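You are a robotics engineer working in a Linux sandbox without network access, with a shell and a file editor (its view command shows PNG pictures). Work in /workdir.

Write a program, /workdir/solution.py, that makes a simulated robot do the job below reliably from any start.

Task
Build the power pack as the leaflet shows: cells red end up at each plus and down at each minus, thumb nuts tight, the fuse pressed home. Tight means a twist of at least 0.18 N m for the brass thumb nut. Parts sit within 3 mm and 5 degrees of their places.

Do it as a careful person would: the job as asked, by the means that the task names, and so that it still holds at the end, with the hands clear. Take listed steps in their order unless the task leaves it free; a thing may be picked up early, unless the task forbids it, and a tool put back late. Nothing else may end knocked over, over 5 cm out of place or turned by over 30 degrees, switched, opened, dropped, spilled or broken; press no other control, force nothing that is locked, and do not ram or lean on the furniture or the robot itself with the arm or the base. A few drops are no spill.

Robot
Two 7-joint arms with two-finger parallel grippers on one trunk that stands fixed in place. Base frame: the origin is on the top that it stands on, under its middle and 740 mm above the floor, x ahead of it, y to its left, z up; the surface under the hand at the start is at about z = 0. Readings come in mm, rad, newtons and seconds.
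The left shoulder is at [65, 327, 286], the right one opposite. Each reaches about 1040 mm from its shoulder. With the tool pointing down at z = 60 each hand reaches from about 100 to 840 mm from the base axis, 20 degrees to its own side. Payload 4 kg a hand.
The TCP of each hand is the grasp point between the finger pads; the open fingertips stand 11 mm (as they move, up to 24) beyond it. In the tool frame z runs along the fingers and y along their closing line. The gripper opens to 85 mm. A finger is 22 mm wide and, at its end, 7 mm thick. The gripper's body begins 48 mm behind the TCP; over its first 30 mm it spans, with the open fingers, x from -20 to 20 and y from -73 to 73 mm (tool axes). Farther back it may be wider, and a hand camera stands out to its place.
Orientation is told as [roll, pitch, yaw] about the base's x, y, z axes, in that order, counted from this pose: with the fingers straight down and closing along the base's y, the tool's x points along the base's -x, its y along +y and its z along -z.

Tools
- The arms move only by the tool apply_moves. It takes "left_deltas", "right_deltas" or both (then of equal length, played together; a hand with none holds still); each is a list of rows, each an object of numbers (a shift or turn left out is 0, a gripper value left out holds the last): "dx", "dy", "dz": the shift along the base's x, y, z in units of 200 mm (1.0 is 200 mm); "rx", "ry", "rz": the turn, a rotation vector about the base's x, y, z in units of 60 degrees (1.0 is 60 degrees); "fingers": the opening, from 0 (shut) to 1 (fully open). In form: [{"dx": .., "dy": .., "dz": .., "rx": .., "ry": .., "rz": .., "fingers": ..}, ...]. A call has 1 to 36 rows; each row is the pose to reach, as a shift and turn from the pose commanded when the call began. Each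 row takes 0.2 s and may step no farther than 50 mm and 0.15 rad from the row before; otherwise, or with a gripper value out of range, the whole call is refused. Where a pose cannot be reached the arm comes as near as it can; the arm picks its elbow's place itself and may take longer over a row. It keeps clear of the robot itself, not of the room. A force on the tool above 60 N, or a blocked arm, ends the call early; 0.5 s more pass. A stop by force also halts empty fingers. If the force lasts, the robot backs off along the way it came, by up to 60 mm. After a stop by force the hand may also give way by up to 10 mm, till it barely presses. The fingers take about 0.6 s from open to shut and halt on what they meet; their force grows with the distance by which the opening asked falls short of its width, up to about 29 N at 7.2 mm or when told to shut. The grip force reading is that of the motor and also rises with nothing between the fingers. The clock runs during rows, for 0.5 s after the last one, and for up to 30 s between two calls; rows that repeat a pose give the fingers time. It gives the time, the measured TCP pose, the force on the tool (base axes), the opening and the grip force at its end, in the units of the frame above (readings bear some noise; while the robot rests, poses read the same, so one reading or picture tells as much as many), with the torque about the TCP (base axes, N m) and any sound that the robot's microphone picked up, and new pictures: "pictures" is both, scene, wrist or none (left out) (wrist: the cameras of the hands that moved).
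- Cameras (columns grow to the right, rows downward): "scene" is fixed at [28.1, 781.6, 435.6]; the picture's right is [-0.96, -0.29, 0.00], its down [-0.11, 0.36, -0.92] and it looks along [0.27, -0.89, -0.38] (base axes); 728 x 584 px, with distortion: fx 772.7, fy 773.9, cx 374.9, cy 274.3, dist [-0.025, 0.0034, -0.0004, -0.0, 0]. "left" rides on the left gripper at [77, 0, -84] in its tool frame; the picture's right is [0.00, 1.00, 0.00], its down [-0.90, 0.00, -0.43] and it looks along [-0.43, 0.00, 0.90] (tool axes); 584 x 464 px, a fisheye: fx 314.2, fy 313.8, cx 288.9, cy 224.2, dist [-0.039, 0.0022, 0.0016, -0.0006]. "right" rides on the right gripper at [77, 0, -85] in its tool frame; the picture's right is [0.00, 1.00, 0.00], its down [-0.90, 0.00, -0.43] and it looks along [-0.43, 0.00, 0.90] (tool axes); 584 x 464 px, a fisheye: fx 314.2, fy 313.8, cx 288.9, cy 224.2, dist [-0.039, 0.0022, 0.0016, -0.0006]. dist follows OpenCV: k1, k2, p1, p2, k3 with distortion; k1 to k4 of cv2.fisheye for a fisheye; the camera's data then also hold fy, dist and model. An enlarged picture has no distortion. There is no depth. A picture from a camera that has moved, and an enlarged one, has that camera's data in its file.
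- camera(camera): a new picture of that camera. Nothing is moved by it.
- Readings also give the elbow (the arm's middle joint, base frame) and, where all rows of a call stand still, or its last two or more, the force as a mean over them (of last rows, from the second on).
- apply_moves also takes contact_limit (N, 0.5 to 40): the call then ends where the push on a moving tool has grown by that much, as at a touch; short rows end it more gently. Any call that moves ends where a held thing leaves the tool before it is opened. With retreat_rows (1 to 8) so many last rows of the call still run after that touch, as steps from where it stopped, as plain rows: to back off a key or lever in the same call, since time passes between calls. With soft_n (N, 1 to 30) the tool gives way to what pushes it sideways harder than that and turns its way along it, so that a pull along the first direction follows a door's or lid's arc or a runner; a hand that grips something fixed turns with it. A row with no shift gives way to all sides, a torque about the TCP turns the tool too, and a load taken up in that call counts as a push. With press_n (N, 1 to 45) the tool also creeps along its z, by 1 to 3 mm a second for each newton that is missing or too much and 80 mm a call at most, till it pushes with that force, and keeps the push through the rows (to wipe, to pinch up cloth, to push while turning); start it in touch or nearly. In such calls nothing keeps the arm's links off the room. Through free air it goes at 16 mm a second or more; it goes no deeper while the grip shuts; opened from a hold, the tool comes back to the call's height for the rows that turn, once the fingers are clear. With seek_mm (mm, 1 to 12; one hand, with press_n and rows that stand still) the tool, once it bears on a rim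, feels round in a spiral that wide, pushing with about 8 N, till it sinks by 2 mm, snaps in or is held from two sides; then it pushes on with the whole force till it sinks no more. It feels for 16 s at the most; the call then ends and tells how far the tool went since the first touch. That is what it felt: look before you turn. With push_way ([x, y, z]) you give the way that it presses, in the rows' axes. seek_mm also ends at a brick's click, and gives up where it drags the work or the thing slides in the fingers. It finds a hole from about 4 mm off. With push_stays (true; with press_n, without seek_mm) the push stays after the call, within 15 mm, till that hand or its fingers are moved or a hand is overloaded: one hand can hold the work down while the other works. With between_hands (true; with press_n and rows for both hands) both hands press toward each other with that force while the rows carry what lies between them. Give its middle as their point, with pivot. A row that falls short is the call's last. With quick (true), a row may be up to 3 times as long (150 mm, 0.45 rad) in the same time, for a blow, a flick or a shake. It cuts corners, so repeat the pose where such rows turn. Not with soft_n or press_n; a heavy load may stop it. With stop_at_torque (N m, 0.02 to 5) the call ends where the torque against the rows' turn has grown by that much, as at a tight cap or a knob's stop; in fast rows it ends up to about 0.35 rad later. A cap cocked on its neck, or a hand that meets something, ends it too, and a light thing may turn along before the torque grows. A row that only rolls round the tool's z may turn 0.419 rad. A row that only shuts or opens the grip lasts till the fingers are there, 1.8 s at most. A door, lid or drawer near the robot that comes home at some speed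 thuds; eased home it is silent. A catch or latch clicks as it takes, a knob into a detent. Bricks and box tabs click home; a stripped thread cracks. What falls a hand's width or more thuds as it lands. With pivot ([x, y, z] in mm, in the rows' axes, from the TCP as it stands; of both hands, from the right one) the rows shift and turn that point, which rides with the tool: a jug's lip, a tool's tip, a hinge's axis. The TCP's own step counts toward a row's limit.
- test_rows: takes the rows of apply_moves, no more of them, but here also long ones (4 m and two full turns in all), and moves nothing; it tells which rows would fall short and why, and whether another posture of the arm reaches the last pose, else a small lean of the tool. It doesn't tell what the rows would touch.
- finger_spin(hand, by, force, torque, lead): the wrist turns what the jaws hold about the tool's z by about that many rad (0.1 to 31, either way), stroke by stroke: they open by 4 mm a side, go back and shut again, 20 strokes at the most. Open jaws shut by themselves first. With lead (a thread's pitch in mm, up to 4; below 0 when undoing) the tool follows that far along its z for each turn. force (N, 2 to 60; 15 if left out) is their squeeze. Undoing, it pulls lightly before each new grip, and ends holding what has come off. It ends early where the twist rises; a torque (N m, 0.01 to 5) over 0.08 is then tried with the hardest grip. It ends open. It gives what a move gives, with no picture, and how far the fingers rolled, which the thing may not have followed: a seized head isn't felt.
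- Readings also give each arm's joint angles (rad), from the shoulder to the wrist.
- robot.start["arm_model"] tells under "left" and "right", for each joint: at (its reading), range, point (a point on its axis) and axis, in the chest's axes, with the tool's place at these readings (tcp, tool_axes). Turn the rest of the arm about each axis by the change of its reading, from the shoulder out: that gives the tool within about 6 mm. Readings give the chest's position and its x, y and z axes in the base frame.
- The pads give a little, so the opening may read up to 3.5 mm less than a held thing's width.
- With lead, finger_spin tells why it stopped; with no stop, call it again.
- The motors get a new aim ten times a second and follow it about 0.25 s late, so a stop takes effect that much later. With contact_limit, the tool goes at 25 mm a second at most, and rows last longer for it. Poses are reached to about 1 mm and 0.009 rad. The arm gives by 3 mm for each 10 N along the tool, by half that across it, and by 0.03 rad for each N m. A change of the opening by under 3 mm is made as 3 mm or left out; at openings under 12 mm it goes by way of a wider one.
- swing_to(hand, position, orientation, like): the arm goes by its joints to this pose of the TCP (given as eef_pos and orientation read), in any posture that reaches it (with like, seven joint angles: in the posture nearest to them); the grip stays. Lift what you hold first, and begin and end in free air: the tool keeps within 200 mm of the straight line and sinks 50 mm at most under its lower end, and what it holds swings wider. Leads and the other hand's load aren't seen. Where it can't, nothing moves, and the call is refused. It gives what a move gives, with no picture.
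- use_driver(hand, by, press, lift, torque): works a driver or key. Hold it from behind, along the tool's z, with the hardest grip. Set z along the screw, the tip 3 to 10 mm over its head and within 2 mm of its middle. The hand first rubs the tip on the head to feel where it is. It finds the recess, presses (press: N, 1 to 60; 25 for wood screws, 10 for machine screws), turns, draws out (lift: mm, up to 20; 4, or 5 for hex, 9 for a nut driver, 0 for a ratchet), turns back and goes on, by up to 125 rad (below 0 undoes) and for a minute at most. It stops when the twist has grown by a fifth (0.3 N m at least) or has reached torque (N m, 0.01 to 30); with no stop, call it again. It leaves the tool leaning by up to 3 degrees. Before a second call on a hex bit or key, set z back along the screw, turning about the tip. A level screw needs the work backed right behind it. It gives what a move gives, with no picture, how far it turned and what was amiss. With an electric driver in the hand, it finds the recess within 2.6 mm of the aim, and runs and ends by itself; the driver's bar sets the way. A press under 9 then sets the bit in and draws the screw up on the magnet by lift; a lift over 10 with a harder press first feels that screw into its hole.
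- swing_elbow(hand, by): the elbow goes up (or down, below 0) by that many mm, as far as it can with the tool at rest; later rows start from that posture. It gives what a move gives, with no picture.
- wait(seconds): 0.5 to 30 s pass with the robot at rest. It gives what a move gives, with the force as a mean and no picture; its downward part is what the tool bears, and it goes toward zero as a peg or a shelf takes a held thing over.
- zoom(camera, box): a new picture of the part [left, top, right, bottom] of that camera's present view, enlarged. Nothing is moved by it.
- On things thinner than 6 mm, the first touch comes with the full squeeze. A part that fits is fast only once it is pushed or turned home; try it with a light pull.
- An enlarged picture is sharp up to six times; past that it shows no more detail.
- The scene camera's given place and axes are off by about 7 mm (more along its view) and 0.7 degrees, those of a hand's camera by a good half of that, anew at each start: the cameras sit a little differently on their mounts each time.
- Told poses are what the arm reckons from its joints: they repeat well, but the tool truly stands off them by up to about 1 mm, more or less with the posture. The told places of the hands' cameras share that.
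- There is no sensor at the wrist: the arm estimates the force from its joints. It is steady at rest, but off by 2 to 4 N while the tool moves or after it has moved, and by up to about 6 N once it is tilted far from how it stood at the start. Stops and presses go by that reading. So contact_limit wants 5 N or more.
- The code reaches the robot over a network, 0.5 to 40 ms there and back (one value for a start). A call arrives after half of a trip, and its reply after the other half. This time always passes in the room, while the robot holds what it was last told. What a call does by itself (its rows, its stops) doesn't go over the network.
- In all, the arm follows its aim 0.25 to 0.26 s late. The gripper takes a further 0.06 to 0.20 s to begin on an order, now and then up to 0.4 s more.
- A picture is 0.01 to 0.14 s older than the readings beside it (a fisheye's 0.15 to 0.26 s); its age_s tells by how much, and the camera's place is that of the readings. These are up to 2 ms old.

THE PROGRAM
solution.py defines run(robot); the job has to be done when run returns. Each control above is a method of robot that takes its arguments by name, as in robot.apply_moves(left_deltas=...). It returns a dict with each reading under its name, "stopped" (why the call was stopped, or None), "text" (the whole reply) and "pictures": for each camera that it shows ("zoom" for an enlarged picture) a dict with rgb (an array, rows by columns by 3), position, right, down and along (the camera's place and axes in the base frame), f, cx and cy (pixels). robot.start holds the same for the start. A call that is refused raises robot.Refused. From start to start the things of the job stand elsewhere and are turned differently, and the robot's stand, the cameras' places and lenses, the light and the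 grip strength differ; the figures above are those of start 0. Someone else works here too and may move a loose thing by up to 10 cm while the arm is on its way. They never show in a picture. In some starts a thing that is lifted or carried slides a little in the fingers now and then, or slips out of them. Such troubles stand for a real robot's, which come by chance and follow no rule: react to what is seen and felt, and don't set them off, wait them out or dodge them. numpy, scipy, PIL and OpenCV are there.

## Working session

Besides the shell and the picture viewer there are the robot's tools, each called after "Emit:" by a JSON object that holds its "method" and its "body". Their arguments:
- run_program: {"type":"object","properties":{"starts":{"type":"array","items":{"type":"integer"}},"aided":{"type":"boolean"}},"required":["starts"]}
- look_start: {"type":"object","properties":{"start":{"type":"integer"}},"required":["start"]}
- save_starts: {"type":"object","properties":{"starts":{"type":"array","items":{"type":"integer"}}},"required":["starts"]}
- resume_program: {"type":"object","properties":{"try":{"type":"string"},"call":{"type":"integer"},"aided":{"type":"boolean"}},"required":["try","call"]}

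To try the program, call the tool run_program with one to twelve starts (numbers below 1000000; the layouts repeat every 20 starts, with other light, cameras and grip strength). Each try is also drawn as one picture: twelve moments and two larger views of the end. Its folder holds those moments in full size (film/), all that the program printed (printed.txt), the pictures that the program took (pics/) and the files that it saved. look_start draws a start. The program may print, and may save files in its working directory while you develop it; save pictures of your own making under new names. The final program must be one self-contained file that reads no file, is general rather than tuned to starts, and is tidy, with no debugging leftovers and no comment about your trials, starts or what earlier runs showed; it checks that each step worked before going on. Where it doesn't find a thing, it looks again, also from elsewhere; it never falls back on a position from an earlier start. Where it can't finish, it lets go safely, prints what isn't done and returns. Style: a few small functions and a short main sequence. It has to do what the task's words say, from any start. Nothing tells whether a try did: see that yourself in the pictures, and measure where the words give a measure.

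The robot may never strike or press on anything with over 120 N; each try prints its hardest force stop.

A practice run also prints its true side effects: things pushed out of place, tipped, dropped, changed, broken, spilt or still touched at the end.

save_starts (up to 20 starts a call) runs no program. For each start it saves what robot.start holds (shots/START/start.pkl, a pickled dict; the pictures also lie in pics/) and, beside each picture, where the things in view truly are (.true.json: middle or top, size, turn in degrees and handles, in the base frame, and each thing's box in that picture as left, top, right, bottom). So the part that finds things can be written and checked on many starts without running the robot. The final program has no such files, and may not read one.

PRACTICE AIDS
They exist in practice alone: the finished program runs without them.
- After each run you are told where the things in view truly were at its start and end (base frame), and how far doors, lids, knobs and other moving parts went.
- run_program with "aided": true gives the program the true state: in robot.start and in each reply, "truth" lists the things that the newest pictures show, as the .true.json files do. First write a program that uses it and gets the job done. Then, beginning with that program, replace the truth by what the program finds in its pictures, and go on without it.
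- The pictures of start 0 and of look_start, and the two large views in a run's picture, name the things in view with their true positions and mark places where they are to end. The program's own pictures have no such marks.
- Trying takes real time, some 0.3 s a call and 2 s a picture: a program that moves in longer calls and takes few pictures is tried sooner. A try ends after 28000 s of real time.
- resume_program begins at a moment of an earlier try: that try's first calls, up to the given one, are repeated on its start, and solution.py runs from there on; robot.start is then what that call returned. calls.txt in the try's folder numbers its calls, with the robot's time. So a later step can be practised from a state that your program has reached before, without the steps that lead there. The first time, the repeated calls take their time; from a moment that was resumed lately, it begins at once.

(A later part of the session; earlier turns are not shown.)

```bash
cd /workdir; ls; ls runs; wc -l src/*.py dev/*.py; cat dev/build.sh; cat src/a_shapes.py
```

```text
__pycache__
dev
pics
runs
shots
solution.py
src
start0
002_start1
003_start12
004_start12
005_start8
006_start8
007_start8
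  184 src/a_shapes.py
  155 src/b_vision.py
  177 src/d_arm.py
   94 src/e_plan.py
  133 src/f_job.py
   55 dev/debug.py
   15 dev/exp1.py
   17 dev/geo1.py
   59 dev/geo2.py
   60 dev/lib0.py
   21 dev/sheet.py
   14 dev/tile.py
   80 dev/vis0.py
 1064 total
#!/bin/bash
# build.sh [extra files]: concatenates the sources (and the development files given) into solution.py
cd /workdir; cat src/[a-z]_*.py > solution.py
for f in "$@"; do cat dev/$f >> solution.py; done
python3 -m py_compile solution.py && wc -l solution.py; date
"""Builds the power pack: cells, spacers, contact plate, thumb nuts, fuse.

Each part is found with the hand cameras, measured by fitting its outline to an
enlarged picture, measured again in the fingers and then set on its seat.
Lengths are in mm, angles in rad, and a pose is a 4 x 4 matrix.
"""
from collections import namedtuple
from itertools import product

import cv2
import numpy as np
from numpy.linalg import inv, norm
from scipy import ndimage
from scipy.spatial.transform import Rotation


    """A step went wrong; it can be tried anew after another look."""


class GiveUp(Exception):
    """A step cannot be done."""


# ---------------------------------------------------------------- geometry

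X, Y, UP = np.eye(3)


def unit(v):
    return np.asarray(v, float) / np.maximum(norm(v, axis=-1, keepdims=True), 1e-9)


def frame(at=(0, 0, 0), turn=(0, 0, 0)):
    pose = np.eye(4)
    pose[:3, :3], pose[:3, 3] = cv2.Rodrigues(np.asarray(turn, float))[0], at
    return pose


def axes(at, y, z):
    pose = frame(at)
    pose[:3, :3] = np.transpose([np.cross(y, z), y, z])
    return pose


def spin(angle):
    return frame(turn=UP * angle)


def spins(count, span=2 * np.pi):
    return [spin(span * i / count) for i in range(count)]


def apply(pose, points):
    return np.asarray(points) @ pose[:3, :3].T + pose[:3, 3]


def shifted(pose, by):
    return frame(by) @ pose


def turn_between(a, b):
    return Rotation.from_matrix(b[:3, :3] @ a[:3, :3].T).as_rotvec()


def apart(a, b):
    return norm(a[:3, 3] - b[:3, 3])


def angle_between(u, v):
    return np.arctan2(norm(np.cross(u, v)), u @ v)


def ring(size, z, x=0, y=0, corners=24):
    a = np.arange(corners) * 2 * np.pi / corners
    return np.c_[x + size / 2 * np.cos(a), y + size / 2 * np.sin(a), np.full(corners, z)]


def rod(size, low, high, x=0, y=0, corners=24):
    return np.vstack([ring(size, z, x, y, corners) for z in (low, high)])


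def block(length, width, low, high, x=0, y=0):
    return np.array(list(product((x - length / 2, x + length / 2), (y - width / 2, y + width / 2), (low, high))))


def bounds(points):
    return points.min(0), points.max(0)


# ---------------------------------------------------------------- the parts

LIGHT, RED, MAGENTA, YELLOW, WARM, CREAM = unit(
    [[1, 1, 1], [2, -1, -1], [1, -2, 1], [1, 1, -2], [1, 0, -1], [2, 1, 0]])
DARK, GREEN = -LIGHT, -MAGENTA

# A convex patch whose outline shows in a picture: its corners, the colour in which it differs
# from what is around it, and the way that it must face the camera (longer: from more sides).
Patch = namedtuple("Patch", "corners colour facing", defaults=[None])
ABOVE, STEEP = UP * 4, UP * 1.06
COLUMNS, ROWS, STUDS = (-37.5, -12.5, 12.5, 37.5), (-18, 18), (-68, 68)
BLOCK_TOP, PLATE_TOP, STUD_TOP = 27, 76.8, 89.4


class Kind:
    """A sort of part. It is gripped along its y axis, at most `depth` below its top."""

    def __init__(self, name, patches, body, balls, depth=0, grips=(np.eye(4),)):
        self.name, self.patches, self.body, self.depth, self.grips = name, patches, body, depth, grips
        self.balls = np.array(balls, float)
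        self.width = np.ptp(body[:, 1])


def stick(radius, low, high, x=0):
    return [(x, 0, z, radius) for z in np.linspace(low + radius, high - radius, int((high - low) / radius))]


def slab(length, width, z, radius, step):
    xs, ys = (np.linspace(radius - s / 2, s / 2 - radius, int(s / step) + 1) for s in (length, width))
    return [(x, y, z, radius) for x in xs for y in ys]


CELL_BODY = np.vstack([rod(18, -31.6, 31.6), rod(16.2, -32.5, 32.5)])
CELL = Kind("cell", [
    Patch(CELL_BODY, MAGENTA), Patch(np.vstack([rod(18, 24.4, 31.6), ring(16.2, 32.5)]), WARM),
    Patch(ring(7.6, 32.7), GREEN, ABOVE), Patch(ring(13, -32.7), GREEN, -ABOVE),
], CELL_BODY, stick(9, -32.5, 32.5), 18, spins(12, np.pi))

TUBE = Kind("spacer tube", [
    Patch(rod(14, -34.3, 34.3), CREAM), Patch(ring(6, 33), DARK, UP * 1.5), Patch(ring(6, -33), DARK, -UP * 1.5),
], rod(14, -34.3, 34.3), stick(7, -34.3, 34.3), 18, spins(12, np.pi))

PLATE = Kind("contact plate", [
    Patch(block(160, 56, -4, 0), GREEN), Patch(block(14, 14, 0, 12, -39), RED),
    Patch(block(14, 14, 0, 12, 39), MAGENTA), Patch(block(34, 11.5, 0, 10), MAGENTA),
    *[Patch(ring(7, 0, x), MAGENTA, UP * 1.5) for x in STUDS],
    *[Patch(block(42.2, 12, 0.1, 0.1, x, y), MAGENTA, ABOVE) for x in (-25, 25) for y in (-19, 19)],
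], block(160, 56, -4, 0), slab(160, 56, -2, 3, 9) + slab(92, 14, 5, 7, 12), 6)

NUT_DISC = rod(26, -5.2, 5.2, corners=14)
NUT = Kind("thumb nut", [Patch(NUT_DISC, YELLOW), Patch(ring(5.5, 4.7), DARK, UP * 1.8)],
           np.vstack([NUT_DISC, ring(12, -9.7)]), [(*p, 6) for p in ring(15, 0, corners=8)], 8, spins(7, np.pi))

FUSE_BLADES = [block(1, 8, -19.6, -10.4, 0, y) for y in (-8, 8)]
FUSE = Kind("fuse", [Patch(block(8.4, 29, -10.3, 10.3), YELLOW), *[Patch(b, -YELLOW + LIGHT) for b in FUSE_BLADES]],
            np.vstack([block(8.7, 29, -10.4, 10.4), *FUSE_BLADES]),
            [(0, y, z, 4.5) for y in (-10, -3, 3, 10) for z in (-15, -7, 0, 6)], 14)

CHASSIS = Kind("chassis", [
    Patch(block(104, 64, 4, BLOCK_TOP), DARK),
    *[Patch(block(20.1, 12, BLOCK_TOP, BLOCK_TOP, x), c, ABOVE) for x, c in zip(COLUMNS, (RED, LIGHT) * 2)],
    *[Patch(ring(10, 7.8, x, y, 12), LIGHT, UP * 1.03) for x in COLUMNS for y in ROWS],
    *[Patch(ring(2.9, STUD_TOP, x, 0, 12), LIGHT, UP * 1.3) for x in STUDS],
], block(170, 90, 0, 4), slab(170, 90, 0, 4, 9) + slab(104, 64, 18, 9, 12)
    + stick(3, 0, STUD_TOP, -68) + stick(3, 0, STUD_TOP, 68))

STUD_TIPS = Kind("studs", [
    *[Patch(np.vstack([rod(5, PLATE_TOP + 1, STUD_TOP - 1.2, x, 0, 12), ring(2.9, STUD_TOP, x, 0, 12)]), MAGENTA)
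      for x in STUDS],
], block(141, 5, PLATE_TOP, STUD_TOP), [])


class Part(namedtuple("Part", "kind pose")):
    """A thing at a pose."""

    @property
    def at(self):
        return self.pose[:3, 3]

    @property
    def body(self):
        return apply(self.pose, self.kind.body)

    @property
    def balls(self):
        return np.c_[apply(self.pose, self.kind.balls[:, :3]), self.kind.balls[:, 3]]

    @property
    def low(self):
        return self.body[:, 2].min()

    @property
    def top(self):
        return self.body[:, 2].max()
```

```bash
cd /workdir; cat src/b_vision.py; cat src/d_arm.py
```

```text
# ---------------------------------------------------------------- measuring in pictures

class View:
    """A picture with its camera; `mount` is how the camera sits off its told pose."""

    def __init__(self, picture, mount):
        self.data, self.rgb = picture, picture["rgb"].astype(np.float32)
        self.told = axes(picture["position"], unit(picture["down"]), unit(picture["along"]))
        self.pose = self.told @ mount
        self.at = self.pose[:3, 3]

    def local(self, points):
        return (points - self.at) @ self.pose[:3, :3]

    def project(self, points):
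        return to_pixels(self.data, self.local(points))

    def sample(self, pixels, image=None):
        pixels = np.asarray(pixels, np.float32)
        image = self.rgb if image is None else image
        return cv2.remap(image, pixels[..., 0], pixels[..., 1], cv2.INTER_LINEAR, borderMode=cv2.BORDER_REPLICATE)

    def inside(self, pixels, margin=4):
        return np.all((pixels > margin) & (pixels < np.array(self.rgb.shape[1::-1]) - 1 - margin), axis=-1)

    def hidden(self, points, bodies):
        """Tells which points lie behind one of the convex bodies."""
        pixels, depth = self.project(points), norm(points - self.at, axis=-1)
        nearest = np.full(self.rgb.shape[:2], 1e6, np.float32)
        for near, body in sorted(((norm(b - self.at, axis=1).min(), b) for b in bodies), key=lambda e: -e[0]):
            if self.local(body)[:, 2].min() > 10:
                cv2.fillConvexPoly(nearest, cv2.convexHull(self.project(body).astype(np.int32)), near)
        nearest = cv2.erode(nearest, np.ones((7, 7)))
        index = np.clip(pixels, 0, np.array(nearest.shape[::-1]) - 1).astype(int)
        return nearest[index[..., 1], index[..., 0]] < depth


def to_pixels(lens, points):
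    flat, ahead = points[..., :2], points[..., 2:]
    if lens.get("model") == "fisheye":
        a = np.arctan2(norm(flat, axis=-1, keepdims=True), ahead)
        flat = unit(flat) * a * np.polyval([*lens["dist"][::-1], 1], a * a)
    else:
        flat = flat / np.maximum(ahead, 1)
    return flat * [lens["f"], lens.get("fy", lens["f"])] + [lens["cx"], lens["cy"]]


def outline(view, kind, pose):
    """Points on the outlines of a part (in its own frame), their outward normals in the picture, and colours."""
    eye, found = apply(inv(pose), view.at), []
    for corners, colour, facing in kind.patches:
        if facing is None or unit(eye - corners.mean(0)) @ facing > 1:
            pixels = view.project(apply(pose, corners))
            start = cv2.convexHull(pixels.astype(np.float32), returnPoints=False).ravel()
            end = np.roll(start, -1)
            counts = np.maximum(norm(corners[start] - corners[end], axis=1) // 1.7, 1).astype(int)
            share = np.concatenate([(np.arange(n) + 0.5) / n for n in counts])[:, None]
            start, end = np.repeat(start, counts), np.repeat(end, counts)
            normals = unit(pixels[end] - pixels[start])[:, ::-1] * [1, -1]
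            found.append((corners[start] * (1 - share) + corners[end] * share, normals, np.tile(colour, (len(end), 1))))
    return [np.vstack(column) for column in zip(*found)]


def nearest_edges(view, pixels, normals, colours, reach):
    """Finds along each normal, within about `reach` pixels, the edge of that colour, and its strength."""
    steps, rows = np.arange(-int(reach) - 5, int(reach) + 6), np.arange(len(pixels))
    lines, across = pixels[:, None] + normals[:, None] * steps[:, None], (normals[:, ::-1] * [1, -1])[:, None]
    profile = sum(view.sample(lines + across * side) for side in (-1.5, 0, 1.5)) / 3
    fall = -ndimage.gaussian_filter1d(np.einsum("nsc,nc->ns", np.log(profile + 20), colours), 1, order=1)
    best = np.argmax((fall * np.exp(-0.5 * (steps / reach) ** 2))[:, 3:-3], axis=1) + 3
    strength = fall[rows, best]
    change = norm(ndimage.gaussian_filter1d(profile ** 2.2, 1, axis=1, order=1), axis=2)
    best += np.argmax([change[rows, best + k] for k in range(-2, 3)], axis=0) - 2
    before, peak, after = (change[rows, best + k] for k in (-1, 0, 1))
    offset = steps[best] + np.clip((before - after) / np.minimum(before - 2 * peak + after, -1e-6) / 2, -1, 1)
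    return pixels + normals * offset[:, None], strength


def settle(misfit, start, spread, scale):
    """One robust least-squares step for parameters that are expected within `spread` of zero."""
    error, step = misfit(start), np.zeros(len(start))
    slopes = np.transpose([(misfit(start + nudge) - error) / 1e-4 for nudge in np.eye(len(start)) * 1e-4])
    for _ in range(8):
        weighted = slopes.T / (1 + ((error + slopes @ step) / scale) ** 2) ** 2 / max(scale * 2, 0.4) ** 2
        step = -np.linalg.solve(weighted @ slopes + np.diag(spread ** -2.0), weighted @ error + start / spread ** 2)
    return start + step


Fit = namedtuple("Fit", "part score view points edges normals")


def fit(view, part, spread, reach=4, hiders=(), floor=-10, basis=np.eye(4)):
    """Moves a part's outline onto the edges in a picture.

    `spread` is how far it may be off, as shifts along and turns about the axes of `basis`.
    The score is the share of its visible outline that lies on an edge in the end.
    """
    def pose_of(change):
        way = basis[:3, :3]
        return frame(part.at + way @ change[:3], way @ change[3:]) @ shifted(part.pose, -part.at)

    change, size = np.zeros(6), norm(part.at - view.at) / view.data["f"]
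    for span in [r for r in (10, 8, 6, 4, 4, 3, 2, 2, 1.4, 1, 1, 0.7) if r <= reach]:
        span, pose = max(span, 2 * size), pose_of(change)
        points, normals, colours = outline(view, part.kind, pose)
        world = apply(pose, points)
        pixels = view.project(world)
        seen = view.inside(pixels) & (world[:, 2] > floor) & ~view.hidden(world, hiders)
        if seen.sum() < 16:
            return Fit(part, 0.0, view, None, None, None)
        edges, strength = nearest_edges(view, pixels[seen], normals[seen], colours[seen], span / size)
        points, edges, normals = (a[strength > 0.02] for a in (points[seen], edges, normals[seen]))

        def misfit(c):
            return np.sum((view.project(apply(pose_of(c), points)) - edges) * normals, axis=1) * size

        change = settle(misfit, change, np.array(spread, float), span / 4)
    good = abs(misfit(change)) < max(0.35, size)
    return Fit(Part(part.kind, pose_of(change)), good.sum() / seen.sum(), view, points[good], edges[good], normals[good])


def search(view, guesses, enough, *arguments, **options):
    """Fits from one guess after another, until a fit is good enough; gives the best."""
    best = None
    for guess in guesses:
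        found = fit(view, guess, *arguments, **options)
        best = found if best is None or found.score > best.score else best
        if best.score > enough:
            break
    return best


def around(part, distance):
    return [part] + [Part(part.kind, shifted(part.pose, by)) for by in ring(2 * distance, 0, corners=6)]


def solve_mount(fits):
    """From fits of the chassis in several views: how the camera sits off its told pose, and the misfit left."""
    first = fits[0].part.pose
    level = frame([*first[:2, 3], 0], UP * np.arctan2(first[1, 0], first[0, 0]))

    def misfit(c):
        chassis, errors = level @ frame([c[6], c[7], 0], UP * c[8]), []
        for f in fits:
            local = apply(inv(f.view.told @ frame(c[:3], c[3:6])) @ chassis, f.points)
            pixels = to_pixels(f.view.data, local)
            errors.append(np.sum((pixels - f.edges) * f.normals, axis=1) * local[:, 2] / f.view.data["f"])
        return np.concatenate(errors)

    change = np.zeros(9)
    for scale in (10, 3, 1, 0.5):
        change = settle(misfit, change, np.array([4, 4, 7, 0.01, 0.01, 0.01, 30, 30, 0.3]), scale)
    return frame(change[:3], change[3:6]), np.sqrt(np.mean(misfit(change) ** 2))


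# ---------------------------------------------------------------- the arms

UPPER_ARM, FOREARM, HAND = 421, 314, 309.5
DOWN = frame(turn=Y * np.pi)
CARRY = 106


def fingertip(opening):
    """How far the fingertips stand beyond the TCP."""
    return np.sqrt(57.15 ** 2 - (opening / 2 - 6.2) ** 2) - 33.15


def hand_blocks(opening):
    """The hand as blocks in the tool frame: two fingers first, then their links, body, wrist and camera."""
    tip = fingertip(opening)
    fingers = [block(22, 7.5, tip - 38, tip, 0, side * (opening / 2 + 3.75)) for side in (-1, 1)]
    links = [block(28, 26, -48, tip - 22, 0, side * (opening / 2 + 13)) for side in (-1, 1)]
    return fingers + links + [block(40, 142, -100, -42), block(92, 92, -360, -85), block(76, 48, -122, -72, 72)]


class Arm:
    def __init__(self, robot, name, readings):
        self.robot, self.name, self.readings = robot, name, readings
        self.side = 1 if name == "left" else -1
        self.shoulder = np.array([60.0, 330 * self.side, 286])
        self.lens, self.mount = robot.start["pictures"][name], np.eye(4)
        self.camera = inv(self.pose) @ View(self.lens, self.mount).told
        self.held, self.parked = None, False

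    @property
    def pose(self):
        pose = frame(self.read("eef_pos"))
        pose[:3, :3] = Rotation.from_euler("xyz", self.read("orientation")).as_matrix()
        return pose @ DOWN

    def read(self, what):
        return np.array(self.readings[f"{self.name}_{what}"], float)

    def call(self, control, **arguments):
        try:
            reply = getattr(self.robot, control)(**arguments)
        except self.robot.Refused as refusal:
            raise Again(f"the robot refused: {refusal}")
        self.readings.update(reply)
        return reply

    def wrist_axes(self, wrist, way):
        """With the elbow straight up: the wrist's bend, its axis, and how far that is rolled from level."""
        out = wrist - self.shoulder
        level, reach = unit(np.cross(UP, out)), norm(out)
        dip = np.arccos(np.clip((FOREARM ** 2 + reach ** 2 - UPPER_ARM ** 2) / (2 * FOREARM * reach), -1, 1))
        forearm = apply(frame(turn=level * dip), unit(out))
        axis = unit(np.cross(forearm, way))
        return angle_between(forearm, way), axis, angle_between(axis, level)

    def posture(self, pose):
        """The shoulder-to-wrist distance and the wrist's roll, bend and twist at a pose."""
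        way = pose[:3, 2]
        wrist = pose[:3, 3] - HAND * way
        bend, axis, roll = self.wrist_axes(wrist, way)
        twist = np.arctan2(pose[:3, 0] @ axis, pose[:3, 0] @ np.cross(way, axis))
        return norm(wrist - self.shoulder), roll, bend, twist

    def strain(self, pose, spare_twist=0.0):
        """Zero for an easy pose, more near the joints' ends, infinite beyond them."""
        reach, roll, bend, twist = self.posture(pose)
        room = min((reach - 252) / 30, (722 - reach) / 30, (2.3 - roll) / 0.8,
                   (bend - 0.3) / 0.3, (1.95 - bend) / 0.2, (2.9 - spare_twist - abs(twist)) / 0.5)
        return np.inf if room < 0 else max(0, 1 - room) * 2

    def flight(self, start, goal):
        """Poses from start to goal that keep the wrist off the shoulder and twist it the way that it can go."""
        first, last = self.posture(start)[3], self.posture(goal)[3]
        here = norm(start[:2, 3] - self.pose[:2, 3]) < 1
        if here and abs(first + self.side * self.read("joint angles")[6]) > 4:
            first -= np.sign(first) * 2 * np.pi
        nearest, poses = min(280, self.posture(start)[0], self.posture(goal)[0]), []
        for t in np.linspace(0, 1, 160):
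            way = unit(start[:3, 2] * (1 - t) + goal[:3, 2] * t)
            wrist = start[:3, 3] * (1 - t) + goal[:3, 3] * t - HAND * way
            out = wrist - self.shoulder
            wrist[:2] += unit(out[:2]) * max(0, np.sqrt(max(0, nearest ** 2 - out[2] ** 2)) - norm(out[:2]))
            axis = self.wrist_axes(wrist, way)[1]
            poses.append(axes(wrist + HAND * way, -axis, way) @ spin(-(first * (1 - t) + last * t)))
        return poses

    def route(self, start, goal, height):
        """Up to the height, across, and down to the goal."""
        over_start, over_goal = (shifted(p, UP * max(0, height - p[2, 3])) for p in (start, goal))
        return thin_out(line(start, over_start) + self.flight(over_start, over_goal) + line(over_goal, goal), start)

    def rows(self, poses, **extra):
        start, rows = self.pose, []
        for pose in poses:
            change = np.r_[(pose[:3, 3] - start[:3, 3]) / 200, turn_between(start, pose) / (np.pi / 3)]
            rows.append(dict(zip(("dx", "dy", "dz", "rx", "ry", "rz"), change.tolist()), **extra))
        return rows

    def play(self, rows, **options):
        return self.call("apply_moves", **{f"{self.name}_deltas": rows}, **options)["stopped"]

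    def follow(self, poses, **options):
        """Goes through the poses; tells why it was stopped, if it was."""
        for i in range(0, len(poses), 36):
            stopped = self.play(self.rows(poses[i:i + 36]), **options)
            if stopped:
                return stopped
        return None

    def move(self, goal, step=40, **options):
        return self.follow(thin_out(line(self.pose, goal), self.pose, step) + [goal], **options)

    def reach(self, goal, step=40, within=0.35):
        """A straight move through free air, corrected until the tool is there."""
        for _ in range(3):
            self.expect(goal, self.move(goal, step))
            if apart(self.pose, goal) < within and norm(turn_between(self.pose, goal)) < within / 80:
                break

    def expect(self, goal, stopped):
        if stopped or apart(self.pose, goal) > 4 or norm(turn_between(self.pose, goal)) > 0.05:
            raise Again(f"the {self.name} hand did not get there: {stopped or 'out of reach'}")

    def height(self, pose):
        """The TCP height at which the hand and its load clear everything on the table."""
        points = np.vstack(hand_blocks(20) + ([self.held.body] if self.held else []))
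        return CARRY - (points @ pose[2, :3]).min()

    def travel(self, goal):
        start = self.pose
        stopped = self.follow(self.route(start, goal, max(self.height(start), self.height(goal))))
        if not stopped:
            self.call("swing_elbow", hand=self.name, by=150)
            stopped = self.move(goal)
        self.expect(goal, stopped)

    def can_follow(self, poses):
        poses = poses[::-1][::-(-len(poses) // 36)][::-1]
        return "short" not in self.call("test_rows", **{f"{self.name}_deltas": self.rows(poses)})["text"]

    def grip(self, opening):
        self.play([{"fingers": float(np.clip(opening / 85, 0, 1))}])
        return float(self.read("grip_width"))

    def hiders(self):
        bodies = hand_blocks(float(self.read("grip_width")))[:5] + ([self.held.body] if self.held else [])
        return [apply(self.pose, body) for body in bodies]

    def picture(self):
        return View(self.call("camera", camera=self.name)["pictures"][self.name], self.mount)

    def zoom(self, points, margin=8):
        """An enlarged picture of the points and of `margin` mm round them."""
        local = apply(inv(self.pose @ self.camera @ self.mount), points)
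        low, high = bounds(to_pixels(self.lens, local))
        half = max(44, (high - low).max() / 2 + margin * self.lens["f"] / norm(local, axis=1).mean())
        size = np.array(self.lens["rgb"].shape[1::-1]) - 1
        middle = np.clip((low + high) / 2, 20, size - 20)
        box = np.r_[np.maximum(middle - half, 0), np.minimum(middle + half, size)]
        return View(self.call("zoom", camera=self.name, box=box.tolist())["pictures"]["zoom"], self.mount)


def line(start, goal):
    turn, count = turn_between(start, goal), int(apart(start, goal) + 100 * norm(turn_between(start, goal))) + 1
    at, base = start[:3, 3], shifted(start, -start[:3, 3])
    return [frame(at + (goal[:3, 3] - at) * t, turn * t) @ base for t in np.arange(1, count + 1) / count]


def thin_out(poses, start, step=42, turn=0.13):
    """Keeps as few of the closely spaced poses as give steps within the limits."""
    kept = [start]
    for before, pose in zip([start] + poses, poses):
        if apart(kept[-1], pose) > step or np.sum(kept[-1][:3, :3] * pose[:3, :3]) < 1 + 2 * np.cos(turn):
            kept.append(before)
    return kept[1:] + [poses[-1]]
```

```bash
cd /workdir; cat src/e_plan.py; cat src/f_job.py; cat dev/debug.py; cat dev/exp1.py; cat dev/tile.py
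```

```text
# ---------------------------------------------------------------- choosing a grasp

LEANS = np.radians([0, 10, -10, 20, -20, 30, -30, 42, -42, 50, -50])
PLAY = 12
ROBOT_BODY = np.array([(60, y, z, 52) for y in (-330, 330) for z in range(0, 340, 30)]
                      + [(x, 0, z, 42) for x in (0, 30) for z in (30, 70, 100)]
                      + [(0, 0, z, 25) for z in range(130, 500, 30)], float)
Plan = namedtuple("Plan", "cost arm part grasp goal")


def upright(part):
    return abs(part.pose[2, 2]) > 0.85


def finger_pose(part, across, way):
    """The tool pose that has the pads' bite on the part's middle, or on the half that will be its upper one."""
    tool, tip = axes((0, 0, 0), across, way), fingertip(part.kind.width)
    pad = apply(tool, np.mgrid[-11:12:2, 0:1, tip - 36:tip + 1:2].reshape(3, -1).T)
    middle, low = part.at, part.top - part.kind.depth
    if not upright(part):
        along = part.pose[:3, 2]
        middle, low = middle - along * (along @ way) * np.ptp(part.kind.body[:, 2]) / 5, part.low + 1.2
    pad[:, 2] += low - pad[:, 2].min()
    bite = pad[pad[:, 2] < max(part.top, low + 2)].mean(0)
    return shifted(tool, [*(middle - bite)[:2], pad[0, 2] - apply(tool, [-11, 0, tip - 36])[2]])


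def grasps(part):
    """Every way to take a part: the part, turned so that the fingers close along its y, and the tool pose."""
    for turn in part.kind.grips:
        turned = Part(part.kind, part.pose @ turn)
        x, across, z = turned.pose[:3, :3].T
        if abs(across[2]) < 0.12:
            square = min((x, -x, z, -z), key=lambda v: v[2])
            for side, lean in product((1, -1), LEANS):
                yield turned, finger_pose(turned, across * side, apply(frame(turn=across * lean), square))


def lean_of(tool):
    return angle_between(tool[:3, 2], -UP)


def backed_off(tool, by):
    return tool @ frame((0, 0, -by))


def hover_over(arm, grasp):
    return backed_off(grasp, max(45, (CARRY + 24 - grasp[2, 3]) * np.cos(lean_of(grasp))))


def clearance(tool, opening, balls, leaflet_x):
    """The least gap between the hand and the things round it, the table and the leaflet."""
    blocks = np.array(hand_blocks(opening))
    low, high = blocks.min(1), blocks.max(1)
    centres = apply(inv(tool), balls[:, :3])[:, None]
    gaps = norm(np.maximum(np.maximum(low - centres, centres - high), 0), axis=2) - balls[:, 3:]
    corners = apply(tool, blocks)
    by_leaflet = corners[(abs(corners[..., 1]) < 290) & (corners[..., 2] < 290)]
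    return min(gaps.min(), corners[2:, :, 2].min() - 10,
               np.min(leaflet_x - 15 + 0.7 * by_leaflet[:, 2] - by_leaflet[:, 0], initial=99))


def make_plans(arms, part, goals, balls, leaflet_x, for_screwing=False):
    """The ways to take a part and bring it to one of the goal poses, the best first."""
    def cost(arm, tool, others, spare_twist=0.0):
        total = (lean_of(tool) / 0.35) ** 2 + (np.inf if lean_of(tool) > 0.93 else 0)
        for pose in [tool] + others:
            if total < np.inf:
                total += arm.strain(pose, spare_twist) / 2
        for pose in [tool] + others:
            if total < np.inf:
                gap = clearance(pose, part.kind.width + PLAY, balls, leaflet_x)
                total += np.inf if gap < 0 else max(0, 8 - gap) ** 2 / 12
        return total

    plans, placings = [], {}
    for arm, (turned, grasp) in product(arms, list(grasps(part))):
        hold = inv(turned.pose) @ grasp
        lifted = shifted(grasp, UP * (CARRY - part.low))
        picking = cost(arm, grasp, [backed_off(grasp, 25), hover_over(arm, grasp), lifted])
        if picking == np.inf:
            continue
        key = (arm.name, *np.round(hold[:3, :3] * 20).ravel())
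        if key not in placings:
            placings[key] = [
                np.inf if for_screwing and lean_of(goal @ hold) > 0.05 else
                cost(arm, goal @ hold, [shifted(goal @ hold, UP * 60)], STROKE / 2 * for_screwing) for goal in goals]
        for goal, placing in zip(goals, placings[key]):
            if placing < np.inf:
                twisting = abs(arm.posture(grasp)[3] - arm.posture(goal @ hold)[3])
                plans.append(Plan(picking + placing + twisting / 8 + 0.7 * arm.parked, arm, turned, grasp, goal))
    return sorted(plans, key=lambda plan: plan.cost)


# ---------------------------------------------------------------- the bench

STROKE = 3 * 2 * np.pi / 14
LEVEL = (6, 6, 5, 0.002, 0.002, 0.2)
TILTED = (6, 6, 6, 0.15, 0.15, 0.2)
IN_HAND = (4, 0.7, 4, 0.01, 0.1, 0.01)
FLIP = frame(turn=X * np.pi)


class Bench:
    """What is known of the things on the table, and the two arms that work there."""

    def __init__(self, robot):
        readings = dict(robot.start)
        self.arms = [Arm(robot, name, readings) for name in ("left", "right")]
        self.loose, self.fitted, self.chassis, self.leaflet_x = [], [], None, 450

    def pack(self):
        return [self.chassis] + [Part(kind, self.chassis.pose @ seat) for kind, seat in self.fitted]

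    def others(self, part=None):
        return [p for p in self.loose + self.pack() if part is None or p.kind is not part.kind or apart(p.pose, part.pose) > 10]

    def hiders(self, arm, part=None):
        return arm.hiders() + [p.body for p in self.others(part) if p.kind is not CHASSIS]

    def park(self, arm):
        if not arm.parked:
            arm.travel(frame((165, 600 * arm.side, 330), UP * -1.9 * arm.side) @ DOWN)
            arm.parked = True

    def call_on(self, arm):
        for other in self.arms:
            if other is not arm:
                self.park(other)
        arm.parked = False

    def calibrate(self, arm):
        """Finds how the hand's camera sits, from views of the chassis all round."""
        self.call_on(arm)
        out = unit([*(self.chassis.at - arm.shoulder)[:2], 0])
        fits = []
        for twist, offset, height in ((-2, -55, 190), (-0.7, 55, 150), (0.7, -55, 150), (2, 55, 190)):
            tool = axes([*self.chassis.at[:2], height], np.cross(UP, -out), -UP) @ spin(twist * arm.side)
            arm.travel(tool @ frame((-15, offset, 0)))
            fits.append(self.find_chassis(arm))
            arm.mount, misfit = solve_mount(fits)
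        print('mount', arm.mount[:3, 3], turn_between(np.eye(4), arm.mount), misfit)
        if misfit > 0.4:
            raise Again("the chassis moved while the camera was measured")

    def find_chassis(self, arm):
        view = arm.zoom(apply(self.chassis.pose, block(140, 64, 4, 50)))
        found = search(view, around(self.chassis, 9), 0.8, (8, 8, 6, 0.01, 0.01, 0.15), 8, self.hiders(arm, self.chassis))
        if found.score < 0.6:
            raise Again("the chassis is not where it was")
        self.chassis = found.part
        return found

    def measure(self, arm, part):
        view, hiders = arm.zoom(part.body), self.hiders(arm, part)
        floor = part.low + 17 if part.kind is CELL and upright(part) else -10
        found = max((fit(view, part, spread, 6, hiders, floor) for spread in (LEVEL, TILTED)),
                    key=lambda f: f.score + 0.1 * (abs(f.part.pose[2, 2]) > 0.9999))
        if found.score < 0.55:
            raise Again(f"the {part.kind.name} is not where it was")
        return found.part

    def measure_held(self, arm):
        tool, kind = arm.pose, arm.held.kind
        part = Part(kind, tool @ arm.held.pose)
        found = fit(arm.zoom(part.body, 4), part, IN_HAND, 4, arm.hiders()[2:5], basis=tool)
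        if found.score < 0.5:
            raise Again(f"the {kind.name} is not in the fingers")
        arm.held = Part(kind, inv(tool) @ found.part.pose)

    def choose(self, part, goals, for_screwing=False):
        balls = np.vstack([ROBOT_BODY] + [p.balls for p in self.others(part)])
        for plan in make_plans(self.arms, part, goals, balls, self.leaflet_x, for_screwing)[:12]:
            arm, hover = plan.arm, hover_over(plan.arm, plan.grasp)
            self.call_on(arm)
            end = plan.goal @ inv(plan.part.pose) @ plan.grasp
            if arm.can_follow(arm.route(arm.pose, hover, 150) + [plan.grasp] * 3 + arm.route(plan.grasp, end, 170) + [end] * 3):
                return plan
        return None

    def pick(self, plan):
        arm, kind = plan.arm, plan.part.kind
        arm.grip(kind.width + PLAY)
        arm.travel(hover_over(arm, plan.grasp))
        part = self.measure(arm, plan.part)
        grasp = part.pose @ inv(plan.part.pose) @ plan.grasp
        arm.reach(backed_off(grasp, (part.top - grasp[2, 3] + 28) / np.cos(lean_of(grasp))))
        stopped = arm.move(grasp, 10, contact_limit=7)
        arm.reach(grasp)
        width = arm.grip(0)
        arm.held = Part(kind, inv(arm.pose) @ part.pose)
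        arm.held.pose[1, 3] = 0
        self.loose = [p for p in self.loose if apart(p.pose, plan.part.pose) > 1]
        arm.move(shifted(arm.pose, UP * 25), 12)
        return arm

    def line_up(self, arm, seat, aside=0):
        """Hovers over a seat, measures the chassis and the held part, and gives the tool pose that seats it."""
        tool = self.chassis.pose @ seat @ inv(arm.held.pose)
        hover = shifted(tool, UP * max(20, arm.height(tool) - tool[2, 3]))
        arm.travel(hover @ frame((0, aside, 0)))
        self.find_chassis(arm)
        if aside:
            arm.reach(hover)
        self.measure_held(arm)
        return self.chassis.pose @ seat @ inv(arm.held.pose)

    def let_go(self, arm):
        arm.grip(arm.held.kind.width + 9)
        arm.held = None
        arm.move(shifted(arm.pose, UP * max(30, CARRY + 24 - arm.pose[2, 3])), 15)

    def install(self, part, seat, turns, entry, aside=0):
        seats = [seat @ turn for turn in turns]
        plan = self.choose(part, [self.chassis.pose @ s for s in seats])
        seat = inv(self.chassis.pose) @ plan.goal
        arm = self.pick(plan)
        tool = self.line_up(arm, seat, aside)
        arm.reach(shifted(tool, UP * (entry + 3)))
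        arm.move(shifted(tool, UP * -1.5), 8, contact_limit=8)
        print('inserted', (arm.pose[:3, 3] - tool[:3, 3]).round(1))
        self.let_go(arm)
        self.fitted.append((part.kind, seat))
        got = self.measure(arm, Part(part.kind, self.chassis.pose @ seat))
        print('seated', (inv(self.chassis.pose) @ got.pose)[:3, 2:].T.round(3))


# ======================= development layer =======================
import time as _time, pickle as _pickle, sys as _sys
np.set_printoptions(suppress=True, precision=2, linewidth=200)
_T = {'t': 0, 'truth': None, 'n': 0, 'pics': [], 'calls': 0}
import builtins as _b
_log = open('log.txt', 'w', buffering=1)
def print(*a, **k): _b.print(*a, file=_log, **k)
_call = Arm.call
def _logged(self, control, **a):
    _T['calls'] += 1
    try: r = _call(self, control, **a)
    except Again as e:
        print('  !!', control, e); raise
    if r.get('truth'): _T['truth'] = r['truth']
    if control == 'test_rows':
        if 'short' in r['text']: print('  test_rows', self.name, r['text'][:230])
    elif 'time' in r:
        rows = a.get(self.name + '_deltas', [])
        opts = {k: v for k, v in a.items() if 'deltas' not in k and k != 'hand'}
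        known = ('time', 'left_', 'right_', 'chest')
        extra = [l for l in r['text'].split('\n') if not l.startswith(known) and 'joints allow' not in l]
        if control == 'swing_elbow': extra = [self.read('joint angles'), self.read('elbow')]
        print(f"  #{_T['calls']} {r['time']:.1f} {self.name[0]} {control[:5]} n{len(rows)} {opts or ''} p{self.read('eef_pos')} o{np.degrees(self.read('orientation')).round(1)} F{self.read('force')} M{self.read('moment')} w{self.read('grip_width')}/{self.read('gripper_force')}", *extra)
    return r
Arm.call = _logged
_fit = fit
def fit(view, part, spread, reach=4, hiders=(), floor=-10, basis=np.eye(4)):
    f = _fit(view, part, spread, reach, hiders, floor, basis)
    d = inv(basis)[:3, :3] @ (f.part.at - part.at); w = inv(basis)[:3, :3] @ turn_between(part.pose, f.part.pose)
    _T['n'] += 1
    print(f"  fit{_T['n']} {part.kind.name} s={f.score:.2f} at{f.part.at} d{d} turn{np.degrees(w).round(1)} z{f.part.pose[:3,2]}")
    im = view.data['rgb'][:, :, ::-1].copy()
    try:
        pts = outline(view, part.kind, f.part.pose)[0]
        for u in view.project(apply(f.part.pose, pts)): cv2.circle(im, tuple(int(np.clip(x, -999, 999) * 16) for x in u), 14, (0, 0, 255), -1, cv2.LINE_AA, 4)
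        if f.edges is not None:
            for u in f.edges: cv2.circle(im, tuple(int(x * 16) for x in u), 16, (0, 255, 0), -1, cv2.LINE_AA, 4)
    except Exception as e: print('draw', e)
    cv2.imwrite(f"fit{_T['n']:03d}.jpg", im)
    return f
def _truth_parts(truth):
    out = []
    for t in truth:
        c = np.array(t['centre'], float); yaw = np.radians(t['yaw']); n = t['name']
        if 'chassis' in n: out.append(Part(CHASSIS, frame([c[0], c[1], 0], UP * yaw)))
        elif n == 'pack cell' and t['tilt'] in (0, 180): out.append(Part(CELL, frame(c - [0, 0, .5]) @ (FLIP if t['tilt'] else np.eye(4))))
        elif 'tube' in n: out.append(Part(TUBE, frame(c)))
        elif 'plate' in n: out.append(Part(PLATE, frame([c[0], c[1], c[2] - 4], UP * yaw)))
        elif 'nut' in n: out.append(Part(NUT, frame(c + [0, 0, 2])))
        elif 'fuse' in n:
            P = frame(c, UP * yaw) @ frame(turn=X * np.radians(t['tilt'])) @ spin(np.pi / 2) @ frame((0, 0, 4.6))
            out.append(Part(FUSE, P))
    return out
def run(robot):
    b = Bench(robot)
    parts = _truth_parts(robot.start['truth'])
    b.chassis = [p for p in parts if p.kind is CHASSIS][0]; b.loose = [p for p in parts if p.kind is not CHASSIS]
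    for arm in b.arms[::-1]: b.calibrate(arm)
    for up, cols in ((1, COLUMNS[::2]), (-1, COLUMNS[1::2])):
        for x, y in product(cols, ROWS):
            part = max((p for p in b.loose if p.kind is CELL and p.pose[2, 2] * up > .9), key=lambda p: p.at[0])
            print('CELL', x, y, part.at)
            b.install(part, frame((x, y, 7.8 + 32.5)) @ (np.eye(4) if up > 0 else FLIP), spins(12), 19.5)
    for x in STUDS:
        part = [p for p in b.loose if p.kind is TUBE][0]; print('TUBE')
        b.install(part, frame((x, 0, 4 + 34.3)), spins(12), STUD_TOP - 4)
    part = [p for p in b.loose if p.kind is PLATE][0]; print('PLATE')
    b.install(part, frame((0, 0, PLATE_TOP)), [np.eye(4)], STUD_TOP - PLATE_TOP + 4, 75)
import sys,cv2,numpy as np
def tile(ims,cols,size=None,out='/workdir/dev/v.png',labels=None):
    h=max(i.shape[0] for i in ims); w=max(i.shape[1] for i in ims)
    o=[]
    for k,i in enumerate(ims):
        c=np.zeros((h,w,3),np.uint8); c[:i.shape[0],:i.shape[1]]=i
        if size: c=cv2.resize(c,(size,int(size*h/w)),interpolation=cv2.INTER_AREA)
        if labels: cv2.putText(c,str(labels[k]),(4,16),0,0.55,(0,255,255),1,cv2.LINE_AA)
        o.append(c)
    while len(o)%cols: o.append(np.zeros_like(o[0]))
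    cv2.imwrite(out,np.vstack([np.hstack(o[r:r+cols]) for r in range(0,len(o),cols)]))
if __name__=='__main__':
    cols=int(sys.argv[1]); size=int(sys.argv[2]) or None
    tile([cv2.imread(f) for f in sys.argv[3:]],cols,size,labels=[f.split('/')[-1][:-4] for f in sys.argv[3:]])
```

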